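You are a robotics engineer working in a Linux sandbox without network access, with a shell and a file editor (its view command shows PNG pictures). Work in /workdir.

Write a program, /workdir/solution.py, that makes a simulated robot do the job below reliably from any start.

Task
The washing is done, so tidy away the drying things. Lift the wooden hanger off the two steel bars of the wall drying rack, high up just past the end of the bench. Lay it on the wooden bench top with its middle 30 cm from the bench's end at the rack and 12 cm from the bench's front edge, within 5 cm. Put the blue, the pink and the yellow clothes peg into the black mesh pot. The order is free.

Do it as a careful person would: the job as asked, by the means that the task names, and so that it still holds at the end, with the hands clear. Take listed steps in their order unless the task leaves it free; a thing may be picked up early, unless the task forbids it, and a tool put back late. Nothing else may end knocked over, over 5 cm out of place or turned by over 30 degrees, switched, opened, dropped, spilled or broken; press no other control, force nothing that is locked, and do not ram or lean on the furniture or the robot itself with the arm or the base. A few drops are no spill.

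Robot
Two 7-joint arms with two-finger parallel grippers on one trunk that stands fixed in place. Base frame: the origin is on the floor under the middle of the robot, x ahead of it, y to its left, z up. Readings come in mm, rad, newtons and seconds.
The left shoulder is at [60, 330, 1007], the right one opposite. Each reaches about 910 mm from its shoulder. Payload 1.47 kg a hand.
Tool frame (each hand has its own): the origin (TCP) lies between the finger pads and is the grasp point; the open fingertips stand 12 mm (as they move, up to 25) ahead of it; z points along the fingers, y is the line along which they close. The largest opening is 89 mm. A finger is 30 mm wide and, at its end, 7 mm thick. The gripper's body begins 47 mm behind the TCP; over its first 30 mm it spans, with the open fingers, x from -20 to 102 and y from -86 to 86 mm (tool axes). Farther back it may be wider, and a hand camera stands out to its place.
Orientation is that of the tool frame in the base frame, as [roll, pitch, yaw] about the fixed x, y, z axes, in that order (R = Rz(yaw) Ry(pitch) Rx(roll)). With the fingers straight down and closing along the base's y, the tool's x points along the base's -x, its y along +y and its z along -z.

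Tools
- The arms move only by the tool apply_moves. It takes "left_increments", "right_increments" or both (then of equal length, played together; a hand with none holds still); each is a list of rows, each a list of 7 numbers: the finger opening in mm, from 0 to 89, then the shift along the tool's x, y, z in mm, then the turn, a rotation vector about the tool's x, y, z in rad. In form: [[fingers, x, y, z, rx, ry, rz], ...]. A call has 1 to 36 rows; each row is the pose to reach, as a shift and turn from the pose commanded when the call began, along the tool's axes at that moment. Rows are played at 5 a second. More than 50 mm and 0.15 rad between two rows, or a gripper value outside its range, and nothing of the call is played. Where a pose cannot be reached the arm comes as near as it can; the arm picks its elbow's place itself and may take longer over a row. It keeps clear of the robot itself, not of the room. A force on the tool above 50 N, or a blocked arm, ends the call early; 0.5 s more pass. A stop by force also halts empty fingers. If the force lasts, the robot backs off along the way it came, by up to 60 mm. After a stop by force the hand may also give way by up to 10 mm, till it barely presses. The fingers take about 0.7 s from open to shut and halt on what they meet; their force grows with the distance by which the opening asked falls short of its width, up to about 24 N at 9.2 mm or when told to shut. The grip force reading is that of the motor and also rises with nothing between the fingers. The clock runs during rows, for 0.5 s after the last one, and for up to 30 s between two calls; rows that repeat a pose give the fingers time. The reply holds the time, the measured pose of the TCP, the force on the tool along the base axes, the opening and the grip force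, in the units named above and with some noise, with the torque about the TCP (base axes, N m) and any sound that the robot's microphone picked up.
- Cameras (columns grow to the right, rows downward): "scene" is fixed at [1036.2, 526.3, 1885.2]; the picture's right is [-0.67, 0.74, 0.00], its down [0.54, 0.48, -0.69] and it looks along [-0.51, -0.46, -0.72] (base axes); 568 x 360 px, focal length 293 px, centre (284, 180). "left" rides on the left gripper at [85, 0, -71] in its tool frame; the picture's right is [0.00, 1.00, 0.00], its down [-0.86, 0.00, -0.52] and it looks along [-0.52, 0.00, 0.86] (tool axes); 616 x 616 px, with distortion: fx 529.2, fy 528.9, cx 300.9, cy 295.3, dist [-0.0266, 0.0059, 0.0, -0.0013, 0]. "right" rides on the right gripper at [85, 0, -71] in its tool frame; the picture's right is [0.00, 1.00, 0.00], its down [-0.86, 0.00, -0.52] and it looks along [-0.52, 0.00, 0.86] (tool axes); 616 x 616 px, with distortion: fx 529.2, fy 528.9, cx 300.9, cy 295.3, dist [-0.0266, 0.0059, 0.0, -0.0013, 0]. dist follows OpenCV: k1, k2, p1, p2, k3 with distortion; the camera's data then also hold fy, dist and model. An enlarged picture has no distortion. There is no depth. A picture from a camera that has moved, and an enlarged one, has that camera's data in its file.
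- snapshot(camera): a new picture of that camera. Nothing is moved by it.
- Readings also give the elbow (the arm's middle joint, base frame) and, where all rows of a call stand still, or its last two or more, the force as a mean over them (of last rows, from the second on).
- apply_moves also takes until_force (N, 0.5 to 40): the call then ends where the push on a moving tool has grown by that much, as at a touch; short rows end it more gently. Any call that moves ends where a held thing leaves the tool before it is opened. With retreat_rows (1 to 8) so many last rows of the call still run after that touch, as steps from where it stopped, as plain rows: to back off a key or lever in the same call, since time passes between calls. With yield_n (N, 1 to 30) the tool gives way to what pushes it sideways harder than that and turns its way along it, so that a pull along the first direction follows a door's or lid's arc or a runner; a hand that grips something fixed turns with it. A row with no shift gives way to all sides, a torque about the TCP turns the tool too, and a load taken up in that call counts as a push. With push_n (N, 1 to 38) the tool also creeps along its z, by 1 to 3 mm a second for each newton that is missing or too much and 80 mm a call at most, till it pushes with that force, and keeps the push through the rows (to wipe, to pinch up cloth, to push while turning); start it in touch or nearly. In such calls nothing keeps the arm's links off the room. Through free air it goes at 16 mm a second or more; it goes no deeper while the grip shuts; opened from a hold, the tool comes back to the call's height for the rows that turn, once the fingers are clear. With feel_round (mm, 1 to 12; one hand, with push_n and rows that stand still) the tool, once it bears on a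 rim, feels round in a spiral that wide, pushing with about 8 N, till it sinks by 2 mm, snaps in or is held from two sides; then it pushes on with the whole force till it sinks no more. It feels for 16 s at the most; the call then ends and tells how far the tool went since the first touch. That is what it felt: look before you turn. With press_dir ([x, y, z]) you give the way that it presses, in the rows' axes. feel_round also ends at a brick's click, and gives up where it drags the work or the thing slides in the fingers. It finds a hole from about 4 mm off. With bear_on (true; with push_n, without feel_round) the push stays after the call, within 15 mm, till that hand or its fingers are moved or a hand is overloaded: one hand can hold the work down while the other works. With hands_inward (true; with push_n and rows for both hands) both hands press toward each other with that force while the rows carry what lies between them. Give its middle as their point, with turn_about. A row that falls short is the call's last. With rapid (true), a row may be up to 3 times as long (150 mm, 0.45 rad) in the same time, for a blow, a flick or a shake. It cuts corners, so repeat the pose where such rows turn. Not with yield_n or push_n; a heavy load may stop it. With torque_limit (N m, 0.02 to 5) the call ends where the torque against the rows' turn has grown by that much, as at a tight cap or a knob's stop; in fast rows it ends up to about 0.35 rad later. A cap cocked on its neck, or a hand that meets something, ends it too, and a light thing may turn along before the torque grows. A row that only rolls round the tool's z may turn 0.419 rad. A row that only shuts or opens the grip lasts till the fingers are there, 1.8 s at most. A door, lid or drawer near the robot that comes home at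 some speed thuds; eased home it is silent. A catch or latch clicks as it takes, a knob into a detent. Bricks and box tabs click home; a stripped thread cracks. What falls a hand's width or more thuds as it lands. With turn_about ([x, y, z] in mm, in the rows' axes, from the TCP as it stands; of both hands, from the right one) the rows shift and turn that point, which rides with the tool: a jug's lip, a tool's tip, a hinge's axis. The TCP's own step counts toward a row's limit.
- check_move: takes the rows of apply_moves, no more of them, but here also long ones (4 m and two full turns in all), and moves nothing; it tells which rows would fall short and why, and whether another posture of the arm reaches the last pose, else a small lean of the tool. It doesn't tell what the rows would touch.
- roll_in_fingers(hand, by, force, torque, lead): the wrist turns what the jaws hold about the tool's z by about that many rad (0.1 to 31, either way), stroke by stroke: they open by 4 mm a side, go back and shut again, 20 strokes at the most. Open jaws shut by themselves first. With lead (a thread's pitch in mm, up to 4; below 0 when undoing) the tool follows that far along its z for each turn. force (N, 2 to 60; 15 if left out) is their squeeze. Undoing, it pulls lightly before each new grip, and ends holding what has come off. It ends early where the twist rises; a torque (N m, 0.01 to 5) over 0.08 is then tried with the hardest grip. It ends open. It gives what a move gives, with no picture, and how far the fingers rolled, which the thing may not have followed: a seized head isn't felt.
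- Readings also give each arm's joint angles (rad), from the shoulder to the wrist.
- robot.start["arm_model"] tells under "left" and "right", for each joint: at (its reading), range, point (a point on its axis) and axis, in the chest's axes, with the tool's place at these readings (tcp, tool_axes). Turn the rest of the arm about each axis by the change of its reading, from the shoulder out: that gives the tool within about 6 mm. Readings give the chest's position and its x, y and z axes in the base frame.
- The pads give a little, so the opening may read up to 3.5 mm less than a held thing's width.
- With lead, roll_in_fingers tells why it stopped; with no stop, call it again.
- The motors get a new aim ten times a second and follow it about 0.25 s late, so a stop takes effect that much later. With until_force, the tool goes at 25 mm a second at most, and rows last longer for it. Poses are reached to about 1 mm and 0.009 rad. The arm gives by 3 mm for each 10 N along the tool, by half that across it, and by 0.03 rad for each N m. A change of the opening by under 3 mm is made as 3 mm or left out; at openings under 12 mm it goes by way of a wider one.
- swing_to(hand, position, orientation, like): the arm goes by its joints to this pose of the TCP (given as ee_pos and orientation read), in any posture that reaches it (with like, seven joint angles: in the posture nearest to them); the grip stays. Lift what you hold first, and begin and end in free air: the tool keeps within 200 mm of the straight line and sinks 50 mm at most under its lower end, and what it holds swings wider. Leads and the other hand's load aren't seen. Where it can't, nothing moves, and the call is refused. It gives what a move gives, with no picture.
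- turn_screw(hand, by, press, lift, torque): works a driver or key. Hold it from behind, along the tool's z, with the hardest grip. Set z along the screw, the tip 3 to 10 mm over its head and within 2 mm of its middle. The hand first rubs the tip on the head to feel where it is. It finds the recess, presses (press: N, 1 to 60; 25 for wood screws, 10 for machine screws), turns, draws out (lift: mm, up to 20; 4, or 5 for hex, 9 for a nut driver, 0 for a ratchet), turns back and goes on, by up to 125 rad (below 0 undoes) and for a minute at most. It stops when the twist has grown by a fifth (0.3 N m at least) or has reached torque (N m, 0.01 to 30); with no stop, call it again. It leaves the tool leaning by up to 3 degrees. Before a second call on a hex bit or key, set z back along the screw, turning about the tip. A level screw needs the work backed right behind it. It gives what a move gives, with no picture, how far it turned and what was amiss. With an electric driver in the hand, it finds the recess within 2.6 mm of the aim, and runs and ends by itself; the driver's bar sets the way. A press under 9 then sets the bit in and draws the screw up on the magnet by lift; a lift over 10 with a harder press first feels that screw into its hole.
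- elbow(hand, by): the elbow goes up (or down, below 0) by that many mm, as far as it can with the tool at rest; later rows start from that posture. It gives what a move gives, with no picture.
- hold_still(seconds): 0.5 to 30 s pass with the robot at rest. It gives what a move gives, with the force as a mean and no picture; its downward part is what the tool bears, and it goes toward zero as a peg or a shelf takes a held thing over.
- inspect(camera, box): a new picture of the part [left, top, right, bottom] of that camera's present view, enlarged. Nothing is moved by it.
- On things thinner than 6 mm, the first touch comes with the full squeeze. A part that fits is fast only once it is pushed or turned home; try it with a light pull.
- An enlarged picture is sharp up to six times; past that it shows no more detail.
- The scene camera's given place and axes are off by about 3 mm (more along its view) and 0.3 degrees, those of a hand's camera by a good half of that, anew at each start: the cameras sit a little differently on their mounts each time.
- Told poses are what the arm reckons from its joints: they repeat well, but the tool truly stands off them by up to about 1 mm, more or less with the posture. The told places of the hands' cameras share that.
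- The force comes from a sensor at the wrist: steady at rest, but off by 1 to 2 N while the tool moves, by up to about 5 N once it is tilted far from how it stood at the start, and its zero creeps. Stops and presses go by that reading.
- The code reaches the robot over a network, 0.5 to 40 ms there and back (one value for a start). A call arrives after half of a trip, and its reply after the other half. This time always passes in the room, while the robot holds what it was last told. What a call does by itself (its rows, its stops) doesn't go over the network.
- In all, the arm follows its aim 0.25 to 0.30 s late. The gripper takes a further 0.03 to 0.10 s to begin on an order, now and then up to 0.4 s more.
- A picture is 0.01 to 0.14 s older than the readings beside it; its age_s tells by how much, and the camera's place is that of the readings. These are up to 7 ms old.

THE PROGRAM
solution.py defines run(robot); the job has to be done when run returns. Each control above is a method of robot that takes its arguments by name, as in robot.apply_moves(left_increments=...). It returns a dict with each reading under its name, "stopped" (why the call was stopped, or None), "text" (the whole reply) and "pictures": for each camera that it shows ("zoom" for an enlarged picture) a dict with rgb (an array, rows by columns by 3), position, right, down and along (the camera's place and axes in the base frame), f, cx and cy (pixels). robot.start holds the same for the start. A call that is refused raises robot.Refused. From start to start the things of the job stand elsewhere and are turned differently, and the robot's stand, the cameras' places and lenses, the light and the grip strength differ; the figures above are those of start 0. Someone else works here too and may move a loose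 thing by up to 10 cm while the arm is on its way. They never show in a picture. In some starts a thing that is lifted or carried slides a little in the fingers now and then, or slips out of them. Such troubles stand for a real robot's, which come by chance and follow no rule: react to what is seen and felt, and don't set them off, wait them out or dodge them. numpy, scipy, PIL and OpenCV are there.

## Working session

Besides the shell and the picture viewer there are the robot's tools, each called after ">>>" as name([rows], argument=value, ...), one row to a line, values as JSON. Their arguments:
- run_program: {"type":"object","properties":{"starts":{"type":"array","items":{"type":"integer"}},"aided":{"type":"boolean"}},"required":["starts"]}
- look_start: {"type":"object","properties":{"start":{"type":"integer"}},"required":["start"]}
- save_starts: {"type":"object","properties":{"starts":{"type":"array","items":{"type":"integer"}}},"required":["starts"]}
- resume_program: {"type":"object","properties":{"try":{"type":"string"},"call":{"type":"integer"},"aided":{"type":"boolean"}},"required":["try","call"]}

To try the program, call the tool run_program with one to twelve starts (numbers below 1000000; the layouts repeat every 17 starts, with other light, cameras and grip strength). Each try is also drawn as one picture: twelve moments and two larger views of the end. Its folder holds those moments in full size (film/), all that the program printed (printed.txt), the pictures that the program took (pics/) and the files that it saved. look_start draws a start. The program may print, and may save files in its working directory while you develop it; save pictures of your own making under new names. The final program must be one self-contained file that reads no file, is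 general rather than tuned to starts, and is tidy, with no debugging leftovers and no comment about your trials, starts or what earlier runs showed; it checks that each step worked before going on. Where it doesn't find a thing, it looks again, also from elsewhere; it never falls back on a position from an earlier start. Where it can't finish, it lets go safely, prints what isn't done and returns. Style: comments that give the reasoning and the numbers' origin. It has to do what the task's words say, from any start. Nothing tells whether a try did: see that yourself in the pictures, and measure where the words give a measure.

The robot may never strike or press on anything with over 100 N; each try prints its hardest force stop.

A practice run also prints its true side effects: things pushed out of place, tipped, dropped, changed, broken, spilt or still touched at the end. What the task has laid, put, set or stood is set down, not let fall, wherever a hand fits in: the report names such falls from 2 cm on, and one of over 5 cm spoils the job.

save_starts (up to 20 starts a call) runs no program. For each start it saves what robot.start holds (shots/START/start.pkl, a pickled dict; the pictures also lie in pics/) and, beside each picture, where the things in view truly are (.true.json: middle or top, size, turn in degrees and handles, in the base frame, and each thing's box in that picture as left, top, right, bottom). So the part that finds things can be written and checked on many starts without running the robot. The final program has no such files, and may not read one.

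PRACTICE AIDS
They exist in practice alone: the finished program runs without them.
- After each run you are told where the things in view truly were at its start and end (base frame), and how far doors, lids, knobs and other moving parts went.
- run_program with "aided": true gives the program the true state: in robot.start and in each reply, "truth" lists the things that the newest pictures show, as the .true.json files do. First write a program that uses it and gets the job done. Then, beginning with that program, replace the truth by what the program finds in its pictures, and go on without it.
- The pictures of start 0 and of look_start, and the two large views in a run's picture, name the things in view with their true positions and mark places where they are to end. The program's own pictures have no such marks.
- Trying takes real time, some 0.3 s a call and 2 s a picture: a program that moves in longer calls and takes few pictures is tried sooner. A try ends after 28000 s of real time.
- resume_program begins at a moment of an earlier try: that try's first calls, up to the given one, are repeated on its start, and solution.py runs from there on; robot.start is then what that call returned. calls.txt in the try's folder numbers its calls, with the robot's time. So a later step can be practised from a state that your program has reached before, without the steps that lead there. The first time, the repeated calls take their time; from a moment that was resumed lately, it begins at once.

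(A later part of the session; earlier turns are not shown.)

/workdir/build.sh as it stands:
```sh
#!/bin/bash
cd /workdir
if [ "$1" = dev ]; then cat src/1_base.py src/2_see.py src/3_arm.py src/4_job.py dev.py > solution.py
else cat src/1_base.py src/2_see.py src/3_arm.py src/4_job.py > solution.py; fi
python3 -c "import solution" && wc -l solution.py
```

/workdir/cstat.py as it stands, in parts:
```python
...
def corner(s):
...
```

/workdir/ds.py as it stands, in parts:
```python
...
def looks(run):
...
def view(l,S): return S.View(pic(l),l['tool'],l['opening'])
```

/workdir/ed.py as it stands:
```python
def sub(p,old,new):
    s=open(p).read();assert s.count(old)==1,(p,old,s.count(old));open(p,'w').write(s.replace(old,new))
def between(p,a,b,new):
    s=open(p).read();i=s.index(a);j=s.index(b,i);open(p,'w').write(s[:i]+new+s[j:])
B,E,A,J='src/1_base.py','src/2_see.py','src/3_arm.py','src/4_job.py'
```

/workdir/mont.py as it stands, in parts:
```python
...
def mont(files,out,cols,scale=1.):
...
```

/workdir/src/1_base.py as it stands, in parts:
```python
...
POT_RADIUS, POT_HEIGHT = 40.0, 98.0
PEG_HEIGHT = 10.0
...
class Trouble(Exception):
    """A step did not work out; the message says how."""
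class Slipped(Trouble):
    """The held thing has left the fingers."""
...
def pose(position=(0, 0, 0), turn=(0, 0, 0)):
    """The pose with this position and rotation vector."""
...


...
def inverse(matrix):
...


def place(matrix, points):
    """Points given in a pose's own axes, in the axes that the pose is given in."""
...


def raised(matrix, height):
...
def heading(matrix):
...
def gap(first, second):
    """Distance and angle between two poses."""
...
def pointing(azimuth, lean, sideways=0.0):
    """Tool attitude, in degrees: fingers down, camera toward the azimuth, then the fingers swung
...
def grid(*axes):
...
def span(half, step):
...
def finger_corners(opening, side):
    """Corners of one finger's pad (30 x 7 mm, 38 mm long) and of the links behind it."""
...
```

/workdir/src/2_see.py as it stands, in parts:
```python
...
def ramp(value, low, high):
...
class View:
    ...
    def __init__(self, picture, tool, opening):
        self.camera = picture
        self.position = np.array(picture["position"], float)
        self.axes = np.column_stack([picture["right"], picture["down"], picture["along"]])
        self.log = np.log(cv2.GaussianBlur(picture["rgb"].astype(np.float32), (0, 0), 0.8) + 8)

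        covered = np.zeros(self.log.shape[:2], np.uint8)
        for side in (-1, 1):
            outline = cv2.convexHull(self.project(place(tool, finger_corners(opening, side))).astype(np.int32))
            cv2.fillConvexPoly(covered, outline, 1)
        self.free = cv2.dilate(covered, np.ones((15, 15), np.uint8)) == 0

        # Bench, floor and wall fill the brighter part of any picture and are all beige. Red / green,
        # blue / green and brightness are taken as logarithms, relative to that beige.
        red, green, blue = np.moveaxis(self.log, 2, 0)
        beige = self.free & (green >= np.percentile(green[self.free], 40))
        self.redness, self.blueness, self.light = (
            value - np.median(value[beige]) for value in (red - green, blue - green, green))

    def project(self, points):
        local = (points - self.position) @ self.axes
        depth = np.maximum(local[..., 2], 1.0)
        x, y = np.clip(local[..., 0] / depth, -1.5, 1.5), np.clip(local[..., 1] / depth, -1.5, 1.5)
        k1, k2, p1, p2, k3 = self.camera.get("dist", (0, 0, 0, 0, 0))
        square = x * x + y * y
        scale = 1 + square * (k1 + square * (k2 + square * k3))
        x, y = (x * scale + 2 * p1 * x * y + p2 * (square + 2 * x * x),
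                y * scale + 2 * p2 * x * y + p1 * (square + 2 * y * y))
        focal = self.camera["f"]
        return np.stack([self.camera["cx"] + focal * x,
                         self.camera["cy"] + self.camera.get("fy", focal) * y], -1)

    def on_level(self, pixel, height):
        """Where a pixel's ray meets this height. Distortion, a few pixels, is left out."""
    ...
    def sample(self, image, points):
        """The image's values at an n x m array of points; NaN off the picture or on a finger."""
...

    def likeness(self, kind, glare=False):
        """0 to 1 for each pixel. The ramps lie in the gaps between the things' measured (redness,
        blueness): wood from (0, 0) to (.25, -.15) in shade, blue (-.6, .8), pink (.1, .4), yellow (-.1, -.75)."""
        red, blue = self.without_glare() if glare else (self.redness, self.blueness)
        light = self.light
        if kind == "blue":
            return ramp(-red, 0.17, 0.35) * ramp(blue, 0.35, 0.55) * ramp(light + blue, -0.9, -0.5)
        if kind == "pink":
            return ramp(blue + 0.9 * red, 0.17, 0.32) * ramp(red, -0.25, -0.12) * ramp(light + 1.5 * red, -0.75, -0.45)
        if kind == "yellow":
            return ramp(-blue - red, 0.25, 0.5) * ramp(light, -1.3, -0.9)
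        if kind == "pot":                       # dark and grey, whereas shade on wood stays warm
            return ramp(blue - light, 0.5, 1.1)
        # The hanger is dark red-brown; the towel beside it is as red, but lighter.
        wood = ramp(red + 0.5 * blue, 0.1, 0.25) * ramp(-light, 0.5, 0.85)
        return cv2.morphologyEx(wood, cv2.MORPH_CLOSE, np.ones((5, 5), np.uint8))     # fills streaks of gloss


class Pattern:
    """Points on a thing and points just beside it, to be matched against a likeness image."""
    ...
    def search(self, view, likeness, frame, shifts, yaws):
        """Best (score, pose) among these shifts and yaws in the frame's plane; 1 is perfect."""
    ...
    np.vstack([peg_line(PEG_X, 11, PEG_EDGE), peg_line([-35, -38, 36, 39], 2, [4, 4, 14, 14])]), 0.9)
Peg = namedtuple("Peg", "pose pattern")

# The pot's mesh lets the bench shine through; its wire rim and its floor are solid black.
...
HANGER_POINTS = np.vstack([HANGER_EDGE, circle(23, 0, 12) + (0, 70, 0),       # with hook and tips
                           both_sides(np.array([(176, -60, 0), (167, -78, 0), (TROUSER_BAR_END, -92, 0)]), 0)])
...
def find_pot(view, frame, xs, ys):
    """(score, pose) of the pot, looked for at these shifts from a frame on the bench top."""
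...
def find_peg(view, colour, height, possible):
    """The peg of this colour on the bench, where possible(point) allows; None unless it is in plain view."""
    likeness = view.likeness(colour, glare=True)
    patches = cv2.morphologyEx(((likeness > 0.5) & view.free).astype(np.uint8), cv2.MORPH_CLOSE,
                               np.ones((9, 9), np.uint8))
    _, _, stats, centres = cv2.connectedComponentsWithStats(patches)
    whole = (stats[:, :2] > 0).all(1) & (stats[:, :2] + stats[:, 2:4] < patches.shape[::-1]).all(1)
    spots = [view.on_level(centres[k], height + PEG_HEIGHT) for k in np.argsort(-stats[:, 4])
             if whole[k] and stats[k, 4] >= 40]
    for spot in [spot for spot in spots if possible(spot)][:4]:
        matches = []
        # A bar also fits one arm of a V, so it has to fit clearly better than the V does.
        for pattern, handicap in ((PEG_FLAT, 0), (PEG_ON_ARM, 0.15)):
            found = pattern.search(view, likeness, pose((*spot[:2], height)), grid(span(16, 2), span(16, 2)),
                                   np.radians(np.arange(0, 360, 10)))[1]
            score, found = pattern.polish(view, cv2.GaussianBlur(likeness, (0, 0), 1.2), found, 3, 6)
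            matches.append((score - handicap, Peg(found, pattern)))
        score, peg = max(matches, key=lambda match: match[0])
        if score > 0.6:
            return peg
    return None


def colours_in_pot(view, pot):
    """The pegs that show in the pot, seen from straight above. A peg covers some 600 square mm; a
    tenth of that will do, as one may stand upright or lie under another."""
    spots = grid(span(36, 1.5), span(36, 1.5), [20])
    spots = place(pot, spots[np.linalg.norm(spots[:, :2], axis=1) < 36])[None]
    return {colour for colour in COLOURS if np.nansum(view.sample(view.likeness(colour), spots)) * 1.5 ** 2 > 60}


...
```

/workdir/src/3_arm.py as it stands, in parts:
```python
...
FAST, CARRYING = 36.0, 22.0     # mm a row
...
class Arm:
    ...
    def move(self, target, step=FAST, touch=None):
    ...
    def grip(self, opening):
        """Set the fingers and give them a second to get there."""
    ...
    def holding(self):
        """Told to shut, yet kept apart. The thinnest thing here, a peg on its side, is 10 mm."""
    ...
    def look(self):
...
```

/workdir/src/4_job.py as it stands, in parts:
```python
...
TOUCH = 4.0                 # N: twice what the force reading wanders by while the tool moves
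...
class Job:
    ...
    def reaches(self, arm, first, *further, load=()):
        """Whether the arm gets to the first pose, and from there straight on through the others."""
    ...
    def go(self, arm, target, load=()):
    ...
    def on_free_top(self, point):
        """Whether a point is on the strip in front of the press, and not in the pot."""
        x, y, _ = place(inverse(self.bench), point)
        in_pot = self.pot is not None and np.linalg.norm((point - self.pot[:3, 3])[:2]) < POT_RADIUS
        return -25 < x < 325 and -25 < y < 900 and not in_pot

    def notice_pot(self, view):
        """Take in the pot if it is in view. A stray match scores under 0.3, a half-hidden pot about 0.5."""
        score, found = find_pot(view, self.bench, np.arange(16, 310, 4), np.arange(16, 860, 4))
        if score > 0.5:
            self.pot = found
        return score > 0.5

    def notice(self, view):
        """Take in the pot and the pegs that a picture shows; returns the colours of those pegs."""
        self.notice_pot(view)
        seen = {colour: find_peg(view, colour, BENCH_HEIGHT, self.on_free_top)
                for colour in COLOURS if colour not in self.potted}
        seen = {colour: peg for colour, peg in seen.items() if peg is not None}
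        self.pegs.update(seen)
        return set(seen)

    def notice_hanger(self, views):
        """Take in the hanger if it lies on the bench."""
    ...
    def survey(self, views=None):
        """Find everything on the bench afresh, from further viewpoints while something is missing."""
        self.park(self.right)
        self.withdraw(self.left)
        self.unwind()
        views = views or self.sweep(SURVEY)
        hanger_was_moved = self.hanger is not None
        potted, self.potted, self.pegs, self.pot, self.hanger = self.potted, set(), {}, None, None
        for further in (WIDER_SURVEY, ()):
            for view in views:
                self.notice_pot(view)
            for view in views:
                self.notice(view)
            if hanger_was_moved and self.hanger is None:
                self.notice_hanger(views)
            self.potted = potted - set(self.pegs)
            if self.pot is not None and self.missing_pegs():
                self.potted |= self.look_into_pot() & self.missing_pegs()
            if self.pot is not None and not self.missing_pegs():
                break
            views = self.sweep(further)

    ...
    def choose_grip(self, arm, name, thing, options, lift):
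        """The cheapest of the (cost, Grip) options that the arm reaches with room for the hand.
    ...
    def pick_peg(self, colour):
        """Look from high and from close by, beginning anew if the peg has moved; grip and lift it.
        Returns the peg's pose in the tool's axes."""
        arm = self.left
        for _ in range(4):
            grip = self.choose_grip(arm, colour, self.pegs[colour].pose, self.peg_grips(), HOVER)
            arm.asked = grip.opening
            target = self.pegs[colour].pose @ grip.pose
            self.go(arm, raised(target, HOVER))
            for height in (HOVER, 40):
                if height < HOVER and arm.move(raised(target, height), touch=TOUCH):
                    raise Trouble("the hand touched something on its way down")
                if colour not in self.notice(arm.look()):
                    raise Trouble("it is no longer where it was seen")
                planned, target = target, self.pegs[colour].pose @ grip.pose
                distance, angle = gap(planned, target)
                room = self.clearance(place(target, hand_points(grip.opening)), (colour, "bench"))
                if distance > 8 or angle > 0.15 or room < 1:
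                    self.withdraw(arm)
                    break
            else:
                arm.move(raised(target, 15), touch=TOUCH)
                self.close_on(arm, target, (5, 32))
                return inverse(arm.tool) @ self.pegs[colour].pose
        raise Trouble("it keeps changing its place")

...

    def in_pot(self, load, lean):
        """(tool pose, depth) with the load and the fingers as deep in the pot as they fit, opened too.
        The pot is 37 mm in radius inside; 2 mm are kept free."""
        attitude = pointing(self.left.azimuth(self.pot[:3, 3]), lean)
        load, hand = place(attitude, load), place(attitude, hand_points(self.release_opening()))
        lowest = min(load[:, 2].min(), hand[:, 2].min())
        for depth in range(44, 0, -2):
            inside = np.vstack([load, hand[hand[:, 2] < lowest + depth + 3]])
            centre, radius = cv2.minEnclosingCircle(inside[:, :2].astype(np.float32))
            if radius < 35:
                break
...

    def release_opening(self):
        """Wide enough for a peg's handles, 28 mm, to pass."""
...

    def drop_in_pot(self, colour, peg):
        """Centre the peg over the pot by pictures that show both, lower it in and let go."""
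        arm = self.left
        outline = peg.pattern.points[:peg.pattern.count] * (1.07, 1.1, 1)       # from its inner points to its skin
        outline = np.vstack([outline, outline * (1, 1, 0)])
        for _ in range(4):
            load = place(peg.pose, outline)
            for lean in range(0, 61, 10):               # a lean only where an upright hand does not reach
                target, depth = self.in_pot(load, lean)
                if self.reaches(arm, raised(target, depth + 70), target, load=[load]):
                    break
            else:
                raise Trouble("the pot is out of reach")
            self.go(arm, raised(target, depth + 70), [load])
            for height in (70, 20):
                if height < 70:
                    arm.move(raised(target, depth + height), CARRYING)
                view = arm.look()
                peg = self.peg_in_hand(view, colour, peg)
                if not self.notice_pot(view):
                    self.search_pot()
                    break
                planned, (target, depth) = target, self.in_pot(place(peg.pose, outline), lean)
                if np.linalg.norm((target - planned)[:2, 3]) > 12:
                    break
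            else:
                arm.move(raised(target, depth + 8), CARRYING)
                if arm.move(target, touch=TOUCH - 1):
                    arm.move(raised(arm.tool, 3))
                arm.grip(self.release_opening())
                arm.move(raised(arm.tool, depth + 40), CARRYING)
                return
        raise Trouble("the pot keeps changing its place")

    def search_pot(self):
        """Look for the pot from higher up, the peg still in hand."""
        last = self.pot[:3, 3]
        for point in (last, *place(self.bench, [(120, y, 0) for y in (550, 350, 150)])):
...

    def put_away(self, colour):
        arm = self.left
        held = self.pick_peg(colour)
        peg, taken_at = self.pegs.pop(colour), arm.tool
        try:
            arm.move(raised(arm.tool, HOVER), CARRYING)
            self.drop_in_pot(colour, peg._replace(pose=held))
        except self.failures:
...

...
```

View /workdir/pics/m.png

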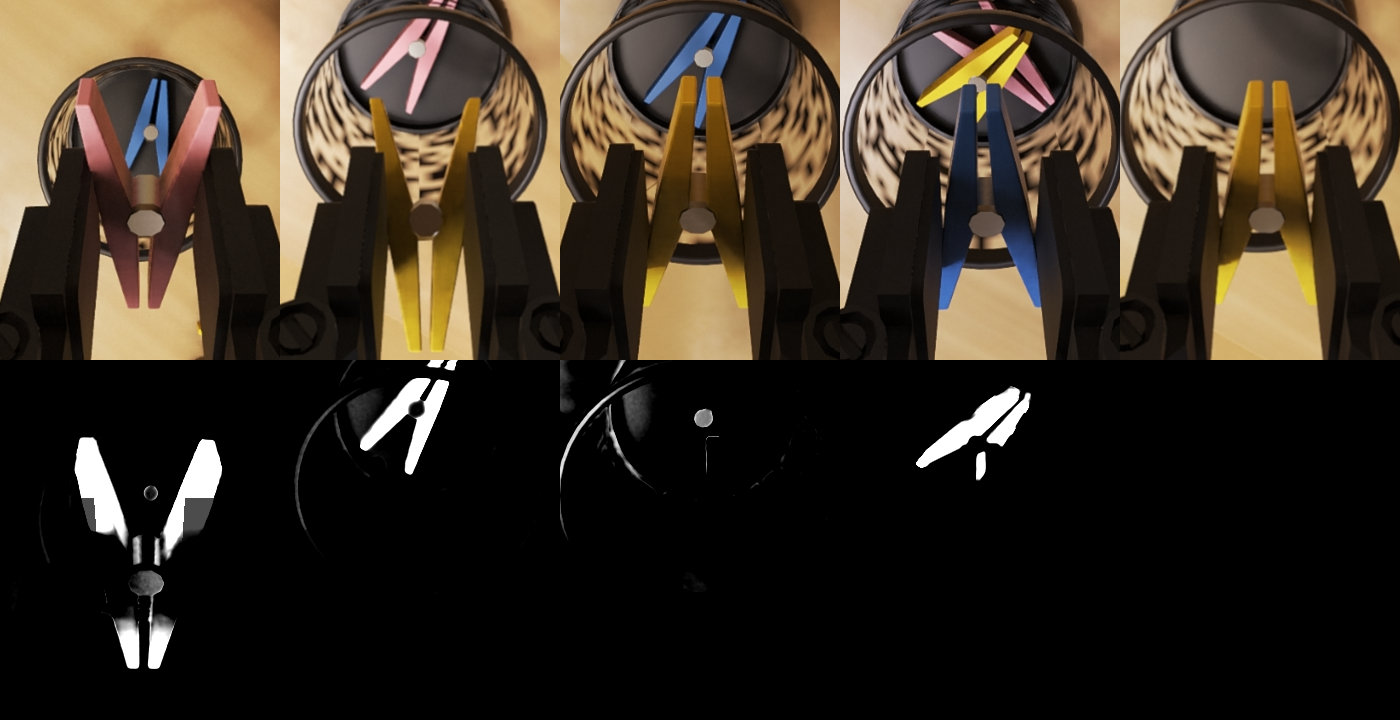

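```bash
cd /workdir && cat > ih.py <<'EOF'
import ds,solution as S,numpy as np,glob,sys
np.set_printoptions(precision=1,suppress=True)
for run in sorted(sum([glob.glob(f'runs/{a}_*') for a in sys.argv[1:]],[])):
    o=run[5:]+':';last=None
    for l in ds.looks(run):
        if l['by'][0]=='pick_peg': o+=' |' if last!='pick_peg' else ''
        last=l['by'][0]
        if l['by'][0]!='drop_in_pot': continue
        T=[t for t in l['truth'] if t['name']=='clothes peg' and np.linalg.norm(t['centre']-l['tool'][:3,3])<60]
        if T: o+=' '+str(S.place(S.inverse(l['tool']),T[0]['centre']).round().astype(int))
    print(o[:230])
EOF
python3 ih.py 010 011
```

```text
010_start1: | [-1  0 21] [-1 -1 21] | [-2 -1 22] [-1 -1 22] | [-3  0 21] [-2 -1 21]
010_start16: | | [-5  0 24] [-6  0 24] | [-2  0 21] [-2  0 22] | | | | |
010_start2: | [-2  0 22] [-2 -1 22] | [ 0 -1 22] [-1  0 22] | [-5 -1 25] [-4 -1 24]
010_start3: | [-4  1 25] [-4  0 25] | [ 0  0 22] [ 0  1 22] | | | [-3  0 25] [-3  0 24]
010_start4: | [-4 -2 25] [-3 -2 24] | [-3 -2 21] [-2 -2 23] | [ 0 -2 22] [ 0 -1 22]
010_start5: | [ 1  1 22] | [-2  1 21] [-2  0 22]
011_start23: | [ 0  0 21] [ 0  1 21] | [ 1  0 21] [ 0  0 21] | [ 0  0 22] [ 1  0 22] |
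011_start24: | [-1 -1 21] [-1  0 22] | | [-2  1 22] [-2  0 22] | [-1  1 22] [-1  0 22]
011_start25: | [ 0 -1 22] [ 1 -1 22] | [ 0  0 22] [ 0  0 22] [ 1  0 22] [ 1 -1 22] | [ 0 -1 21] [ 1  0 22] [ 1  0 22] [ 0 -1 22] | [ 0  0 22] [-1 -1 22] [ 0  0 22] [ 0  0 22] | [ 1 -1 22] [ 1 -1 22] [ 1 -1 22] [ 1  0 21] | [-1 -1 
011_start26: | [ 1  0 20] [ 1  1 21] | [-4  0 24] [-3  0 25] | [ 0  0 21] [ 0  0 21]
011_start27: | [ 0  0 21] [ 0  0 22] | [-10   0  27] [-10   1  26] | [ 0  0 22] [-1  1 22]
011_start5: | [ 0  0 22] [ 1  1 22] | [ 0  1 22] [ 0  0 22] | [-7  0 31] [-7  0 29]
```

```bash
cd /workdir && python3 - <<'EOF'
from ed import *
between(E,'''        covered = np.zeros(''','''        # Bench, floor''','''        self.free = np.ones(self.log.shape[:2], bool)
        for side in (-1, 1):
            self.cover(place(tool, finger_corners(opening, side)))

''')
sub(E,'''    def project(self, points):''','''    def cover(self, points):
        """Leave out what these points enclose, with 7 pixels to spare."""
        outline = cv2.convexHull(self.project(points).astype(np.int32))
        covered = cv2.fillConvexPoly(np.zeros(self.free.shape, np.uint8), outline, 1)
        self.free &= cv2.dilate(covered, np.ones((15, 15), np.uint8)) == 0

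    def project(self, points):''')
sub(E,'''Peg = namedtuple("Peg", "pose pattern")
''','''

class Peg(namedtuple("Peg", "pose pattern")):
    def body(self):
        """Points just inside its upper and its lower face, in its own axes."""
        upper = self.pattern.points[:self.pattern.count]
        return np.vstack([upper, upper * (1, 1, 0)])

    def skin(self):
        return place(self.pose, self.body() * (1.07, 1.1, 1))

''')
sub(E,"ramp(-blue - red, 0.25, 0.5)","ramp(-blue - red, 0.17, 0.35)")
sub(E,'''def colours_in_pot''','''def find_held_peg(view, colour, peg):
    """A peg between the fingers, where it can only slide along itself. It is judged by its two ends,
    as its middle is in the shade."""
    ends = peg.body()[np.abs(peg.body()[:, 0]) > 22]
    score, found = Pattern(ends, ends * (1.33, 1.1, 1), 0.5).search(
        view, view.likeness(colour), peg.pose, grid(span(20, 1), [0]), [0.0])
    return peg._replace(pose=found) if score > 0.35 else peg


def colours_in_pot''')
EOF
./build.sh; cat > tih.py <<'EOF'
import ds,solution as S,numpy as np,glob,sys
from cstat import corner
from multiprocessing import Pool
np.set_printoptions(precision=1,suppress=True)
def one(run):
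    s=int(run.split('start')[1])%17;B=S.pose(corner(s)+850*S.UP,(0,0,-np.pi/4));o=run[5:]+':';n=0
    for l in ds.looks(run):
        if l['by'][0]!='drop_in_pot' or n>=6: continue
        T=[t for t in l['truth'] if t['name']=='clothes peg' and np.linalg.norm(t['centre']-l['tool'][:3,3])<60]
        if not T: continue
        n+=1;t=T[0];v=ds.view(l,S);c=S.place(S.inverse(l['tool']),t['centre'])
        lean={21:0,22:0,20:0,23:0,24:14,25:14}.get(int(round(c[2])),42)
        flip=np.cos(np.radians(t['yaw'])-S.heading(l['tool']))<0
        P=l['tool']@S.pose((c[0],0,c[2]))@S.inverse(S.pointing(180*flip,lean))@S.pose((0,0,-5));peg=S.Peg(P,S.PEG_FLAT)
        col=max(S.COLOURS,key=lambda k:np.nanmean(v.sample(v.likeness(k),S.place(P,peg.body())[None])))
        f=S.find_held_peg(v,col,S.Peg(P@S.pose((6,0,0)),S.PEG_FLAT));e=(S.inverse(P)@f.pose)[0,3]
        pot=[t['centre'] for t in l['truth'] if t['name']=='pen pot'][0]
        s0,_=S.find_pot(v,B,np.arange(16,310,4),np.arange(16,860,4));v.cover(peg.skin())
        s1,p1=S.find_pot(v,B,np.arange(16,310,4),np.arange(16,860,4))
        o+=f' | {col[0]} {e:.0f} {s0:.2f}>{s1:.2f} {np.linalg.norm(p1[:2,3]-pot[:2]):.0f}'
    return o
if __name__=='__main__':
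    for o in Pool(2).map(one,sorted(sum([glob.glob(f'runs/{a}_*') for a in sys.argv[1:]],[])),1): print(o)
EOF
python3 tih.py 010 011
```

```text
1167 solution.py
010_start1: | p 1 0.65>0.75 3 | p 2 0.67>0.70 3 | y 1 0.68>0.78 2 | y 1 0.60>0.47 3 | b -4 0.60>0.67 3 | b -1 0.60>0.57 3
010_start16: | p -2 0.62>0.67 2 | p 0 0.69>0.56 2 | y -1 0.64>0.73 1 | y 0 0.67>0.62 1
010_start2: | b -11 0.76>0.79 0 | b -11 0.69>0.72 0 | p -2 0.76>0.79 0 | p -3 0.71>0.75 0 | y 1 0.70>0.70 1 | y 0 0.66>0.51 1
010_start3: | b 2 0.80>0.66 3 | b 1 0.65>0.47 3 | p 0 0.78>0.55 4 | p 0 0.82>0.59 3 | y -1 0.67>0.50 3 | y -1 0.59>0.47 2
010_start4: | p -2 0.62>0.69 2 | p -2 0.67>0.60 2 | y -2 0.62>0.67 2 | y -2 0.60>0.52 16 | b 0 0.58>0.66 2 | b 0 0.53>0.44 17
010_start5: | b -3 0.60>0.65 3 | y 1 0.67>0.72 3 | y 1 0.65>0.61 3
011_start23: | y 1 0.64>0.75 1 | y 1 0.67>0.63 2 | b 2 0.61>0.67 1 | b 0 0.65>0.56 2 | p -0 0.63>0.71 1 | p -1 0.64>0.51 2
011_start24: | b 6 0.74>0.52 3 | b 6 0.73>0.43 2 | p 0 0.75>0.54 4 | p 2 0.85>0.55 2 | y 1 0.68>0.51 3 | y 2 0.64>0.48 2
011_start25: | b 1 0.53>0.21 62 | b 1 0.54>0.37 3 | p 0 0.49>0.20 161 | p -1 0.45>0.23 3 | p -1 0.49>0.20 156 | p -1 0.46>0.21 159
011_start26: | p -1 0.69>0.78 1 | p -1 0.67>0.53 1 | y -1 0.64>0.73 2 | y -1 0.63>0.53 2 | b -1 0.65>0.72 2 | b -1 0.71>0.59 1
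011_start27: | p 0 0.65>0.74 0 | p -1 0.70>0.67 1 | y -0 0.71>0.73 0 | y -0 0.75>0.54 8 | b -1 0.58>0.65 0 | b 0 0.67>0.59 1
011_start5: | b -14 0.62>0.70 3 | b -14 0.61>0.50 7 | y -2 0.62>0.72 3 | y -1 0.64>0.61 3 | p -7 0.67>0.53 4 | p 6 0.67>0.54 4
```

```bash
cd /workdir && python3 - <<'EOF'
import ds
from mont import mont
import solution as S,cv2,numpy as np
ims=[];lk=[]
for r,k,c in (('011_start5',0,'blue'),('010_start2',0,'blue'),('011_start24',0,'blue'),('011_start5',4,'pink'),('010_start1',4,'blue')):
    l=[l for l in ds.looks('runs/'+r) if l['by'][0]=='drop_in_pot'][k];v=ds.view(l,S)
    ims.append(cv2.imread(l['file'])[200:560,160:440]);lk.append(cv2.cvtColor((v.likeness(c)*255*(.3+.7*v.free)).astype(np.uint8),cv2.COLOR_GRAY2BGR)[200:560,160:440])
mont(ims+lk,'pics/m.png',5,.8)
EOF
```

```text
(no output)
```

View /workdir/pics/m.png

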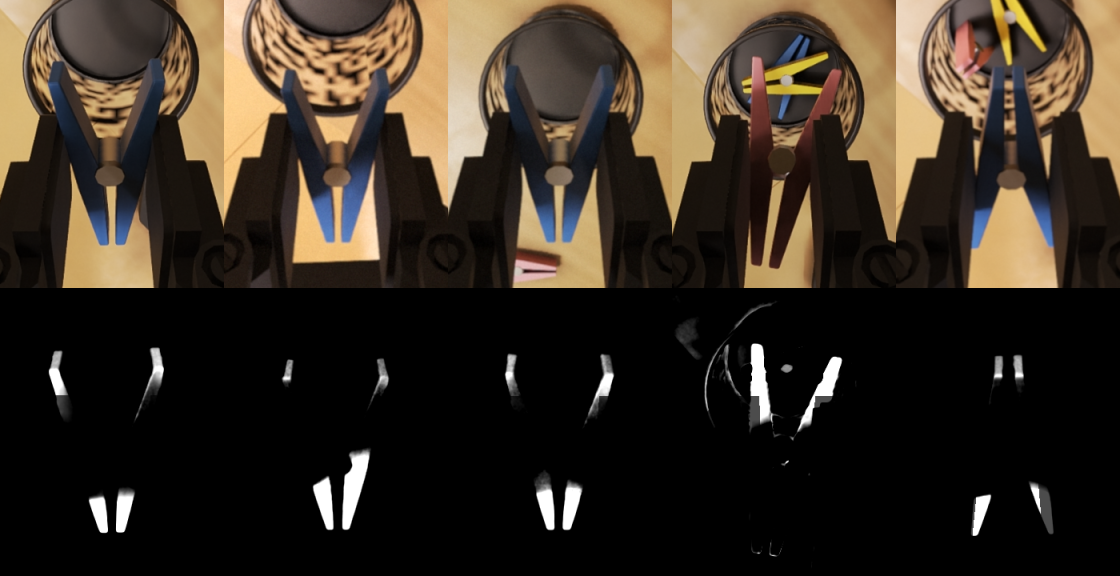

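```bash
cd /workdir && python3 - <<'EOF'
from ed import *
sub(E,"def likeness(self, kind, glare=False):","def likeness(self, kind, glare=False, shade=False):")
sub(E,"        light = self.light\n","        light = self.light + (1.2 if shade else 0)      # between the fingers a third of the light is left\n")
between(E,'def find_held_peg','def colours_in_pot','''def find_held_peg(view, colour, peg):
    """A peg between the fingers, where it can only slide along itself, judged by its two ends."""
    ends = peg.body()[np.abs(peg.body()[:, 0]) > 22]
    pattern, likeness = Pattern(ends, ends * (1.33, 1.1, 1), 0.5), view.likeness(colour, shade=True)
    stayed, slid = (pattern.search(view, likeness, peg.pose, grid(shifts, [0]), [0.0]) for shifts in ([0], span(20, 1)))
    return peg._replace(pose=slid[1]) if slid[0] > max(0.45, stayed[0] + 0.15) else peg


''')
# the fingers alone are covered
between(E,'''        self.free = np.ones(self.log''','''        # Bench, floor''','''        covered = np.zeros(self.log.shape[:2], np.uint8)
        for side in (-1, 1):
            outline = cv2.convexHull(self.project(place(tool, finger_corners(opening, side))).astype(np.int32))
            cv2.fillConvexPoly(covered, outline, 1)
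        self.free = cv2.dilate(covered, np.ones((15, 15), np.uint8)) == 0

''')
between(E,'    def cover(','    def project(','')
sub(E,'''    spots = [view.on_level(centres[k], height + PEG_HEIGHT) for k in np.argsort(-stats[:, 4])
             if whole[k] and stats[k, 4] >= 40]
''','''    sizes = stats[:, 2:4].max(1) * (view.position[2] - height) / view.camera["f"]      # in mm, roughly
    spots = [view.on_level(centres[k], height + PEG_HEIGHT) for k in np.argsort(-stats[:, 4])
             if whole[k] and 15 < sizes[k] < 110]
''')

sub(J,'''        """Whether a point is on the strip in front of the press, and not in the pot."""
        x, y, _ = place(inverse(self.bench), point)
        in_pot = self.pot is not None and np.linalg.norm((point - self.pot[:3, 3])[:2]) < POT_RADIUS
        return -25 < x < 325 and -25 < y < 900 and not in_pot
''','''        """Whether a point is on the strip in front of the press, and neither in the pot nor on the
        hanger, whose gloss can look pink."""
        x, y, _ = place(inverse(self.bench), point)
        in_pot = self.pot is not None and np.linalg.norm((point - self.pot[:3, 3])[:2]) < POT_RADIUS
        on_hanger = self.hanger is not None and cdist([point], place(self.hanger, HANGER_POINTS)).min() < 22
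        return -25 < x < 325 and -25 < y < 900 and not in_pot and not on_hanger
''')
between(J,'    def notice_pot(','    def notice(','''    def notice_pot(self, view):
        """Take in the pot if it is in view. A stray match scores about 0.3, the pot about 0.7, and 0.5
        half hidden; that will do where it is known to stand."""
        score, found = find_pot(view, self.bench, np.arange(16, 310, 4), np.arange(16, 860, 4))
        known = self.pot is not None and gap(self.pot, found)[0] < 8
        if score < (0.38 if known else 0.52):
            return False
        self.pot = found
        return True

''')
sub(J,'''            for view in views:
                self.notice(view)
            if hanger_was_moved and self.hanger is None:
                self.notice_hanger(views)
''','''            if hanger_was_moved and self.hanger is None:
                self.notice_hanger(views)
            for view in views:
                self.notice(view)
''')
between(J,'''                return inverse(arm.tool) @ self.pegs[colour].pose''','''    def in_pot(''','''                return self.as_held(self.pegs[colour])
        raise Trouble("it keeps changing its place")

    def as_held(self, peg):
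        """A peg just gripped, in the tool's axes: the pads have centred it and turned it their way."""
        across = (inverse(peg.pose) @ self.left.tool)[:2, 1]
        held = inverse(self.left.tool) @ peg.pose @ pose(turn=(0, 0, -np.arctan(across[0] / across[1])))
        return peg._replace(pose=pose((0, -held[1, 3], 0)) @ held)

    def peg_in_hand(self, view, colour, peg):
        """The held peg, in the tool's axes, as the picture shows it; it may have slid."""
        arm = self.left
        if not arm.holding():
            raise Slipped("it slipped out of the fingers")
        found = find_held_peg(view, colour, peg._replace(pose=arm.tool @ peg.pose))
        return found._replace(pose=inverse(arm.tool) @ found.pose)

''')
sub(J,"Returns the peg's pose in the tool's axes.\"\"\"\n        arm = self.left\n        for _ in range(4):\n            grip = self.choose_grip(arm, colour","Returns the peg in the tool's axes.\"\"\"\n        arm = self.left\n        for _ in range(4):\n            grip = self.choose_grip(arm, colour")
between(J,'    def drop_in_pot(','    def search_pot(','''    def drop_in_pot(self, colour, peg):
        """Centre the peg over the pot by pictures that show both, lower it in and let go."""
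        arm = self.left

        def over(target, height):
            """Higher up and, if the hand leans, also farther back, so that the peg does not hide the pot."""
            return pose(-(height + 20) * target[:3, 2] * (1.2, 1.2, 0)) @ raised(target, height)

        for _ in range(4):
            for lean in range(0, 61, 10):               # a lean only where an upright hand does not reach
                target, depth = self.in_pot(peg.skin(), lean)
                if self.reaches(arm, over(target, depth + 70), raised(target, depth + 8), target, load=[peg.skin()]):
                    break
            else:
                raise Trouble("the pot is out of reach")
            self.go(arm, over(target, depth + 70), [peg.skin()])
            for height in (70, 25):
                if height < 70:
                    arm.move(over(target, depth + height), CARRYING)
                view = arm.look()
                peg = self.peg_in_hand(view, colour, peg)
                if not self.notice_pot(view):
                    self.search_pot()
                    break
                planned, (target, depth) = target, self.in_pot(peg.skin(), lean)
                if np.linalg.norm((target - planned)[:2, 3]) > 12:
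                    break
            else:
                arm.move(raised(target, depth + 8), CARRYING)
                if arm.move(target, touch=TOUCH - 1):
                    arm.move(raised(arm.tool, 3))
                arm.grip(self.release_opening())
                arm.move(raised(arm.tool, depth + 40), CARRYING)
                return
        raise Trouble("the pot keeps changing its place")

''')
sub(J,'''        held = self.pick_peg(colour)
        peg, taken_at = self.pegs.pop(colour), arm.tool
''','''        peg, taken_at = self.pick_peg(colour), arm.tool
        del self.pegs[colour]
''')
sub(J,"self.drop_in_pot(colour, peg._replace(pose=held))","self.drop_in_pot(colour, peg)")
EOF
./build.sh; sed -i 's/;v.cover(peg.skin())//; s/^        s1,p1=.*/        s1,p1=s0,_/; s/P@S.pose((6,0,0))/P@S.pose((SH,0,0))/; s/^def one/import os;SH=float(os.environ.get("SH",0))\ndef one/; s/ {s0:.2f}>{s1:.2f} {np.linalg.norm(p1\[:2,3\]-pot\[:2\]):.0f}//' tih.py; SH=0 python3 tih.py 010 011 > d1.txt; SH=9 python3 tih.py 010 011 > d2.txt; paste d1.txt d2.txt; python3 tp.py 010 011
```

```text
1173 solution.py
010_start1: | p -0 | p 0 | y -0 | y 0 | b -1 | b -0	010_start1: | p 9 | p 9 | y 1 | y 1 | b -1 | b -1
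010_start16: | p 0 | p 0 | y 0 | y 0	010_start16: | p 9 | p 9 | y -1 | y 0
010_start2: | b 2 | b 0 | p 0 | p -2 | y 0 | y 0	010_start2: | b 2 | b 9 | p -2 | p -2 | y 1 | y 0
010_start3: | b 1 | b 1 | p 0 | p 0 | y 0 | y 0	010_start3: | b 1 | b 1 | p 9 | p 9 | y -1 | y -1
010_start4: | p 0 | p -2 | y 0 | y -0 | b 0 | b 0	010_start4: | p -3 | p -2 | y -2 | y -2 | b 9 | b 0
010_start5: | b -0 | y -0 | y 0	010_start5: | b 9 | y 1 | y 1
011_start23: | y 0 | y -0 | b 0 | b 0 | p -0 | p -0	011_start23: | y 1 | y 1 | b 2 | b 0 | p 1 | p -1
011_start24: | b 0 | b 0 | p 0 | p -0 | y 0 | y 2	011_start24: | b 9 | b 9 | p 9 | p 9 | y 1 | y 2
011_start25: | b 0 | b -0 | p 0 | p 0 | p 0 | p 0	011_start25: | b 1 | b 1 | p 0 | p 0 | p 0 | p 0
011_start26: | p 0 | p 0 | y 0 | y 0 | b 0 | b -0	011_start26: | p -1 | p 9 | y -1 | y -1 | b 1 | b -0
011_start27: | p 0 | p 0 | y -0 | y -0 | b 0 | b 0	011_start27: | p 9 | p -1 | y -0 | y -0 | b 2 | b 1
011_start5: | b 0 | b 0 | y 0 | y -0 | p 0 | p 0	011_start5: | b 9 | b 9 | y -2 | y -1 | p 9 | p 9
MISS 010_start3/017_left.png pick_peg [511.0, -56.0, 855.0] px[562. 180.]
OFF 010_start5/039_left.png ['pink'] [-10.5   5.5] -0
FALSE 010_start5/062_left.png blue [801. 268.] arm
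FALSE 010_start5/065_left.png blue [629. 157.] arm
FALSE 010_start5/067_left.png blue [489.  13.] arm
MISS 010_start5/078_left.png look_down [791.0, 230.0, 855.0] px[ 32. 208.]
MISS 010_start5/102_left.png look_down [791.0, 230.0, 855.0] px[ 31. 208.]
MISS 010_start5/155_left.png look_down [791.0, 230.0, 855.0] px[ 33. 208.]
MISS 010_start5/235_left.png look_down [791.0, 230.0, 855.0] px[ 33. 206.]
OFF 011_start25/038_left.png ['yellow'] [-11.5   1.1] -1
FALSE 011_start25/099_left.png yellow [803. 211.] flat
FALSE 011_start25/103_left.png yellow [804. 209.] flat
FALSE 011_start25/108_left.png yellow [803. 208.] flat
FALSE 011_start25/112_left.png yellow [804. 208.] flat
FALSE 011_start25/142_left.png pink [802. 209.] flat
FALSE 011_start25/146_left.png pink [803. 209.] flat
FALSE 011_start25/150_left.png pink [805. 208.] flat
FALSE 011_start25/155_left.png pink [805. 209.] flat
FALSE 011_start25/186_left.png yellow [801. 209.] flat
FALSE 011_start25/190_left.png yellow [801. 209.] flat
FALSE 011_start25/194_left.png yellow [803. 208.] flat
FALSE 011_start25/198_left.png yellow [801. 209.] flat
FALSE 011_start25/256_left.png yellow [803. 208.] flat
FALSE 011_start25/260_left.png yellow [804. 209.] flat
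FALSE 011_start25/265_left.png yellow [804. 207.] flat
FALSE 011_start25/269_left.png yellow [804. 207.] flat
FALSE 011_start25/296_left.png yellow [801. 209.] flat
FALSE 011_start25/300_left.png yellow [805. 208.] flat
FALSE 011_start25/304_left.png yellow [805. 208.] flat
FALSE 011_start25/309_left.png yellow [804. 208.] flat
FALSE 011_start25/338_left.png yellow [801. 210.] flat
FALSE 011_start25/342_left.png yellow [804. 208.] flat
FALSE 011_start25/346_left.png yellow [805. 207.] flat
FALSE 011_start25/350_left.png yellow [801. 211.] flat
hits 386 err mean [-0.3 -0.  -0. ] max [9.4 2.6 2. ] t47
```

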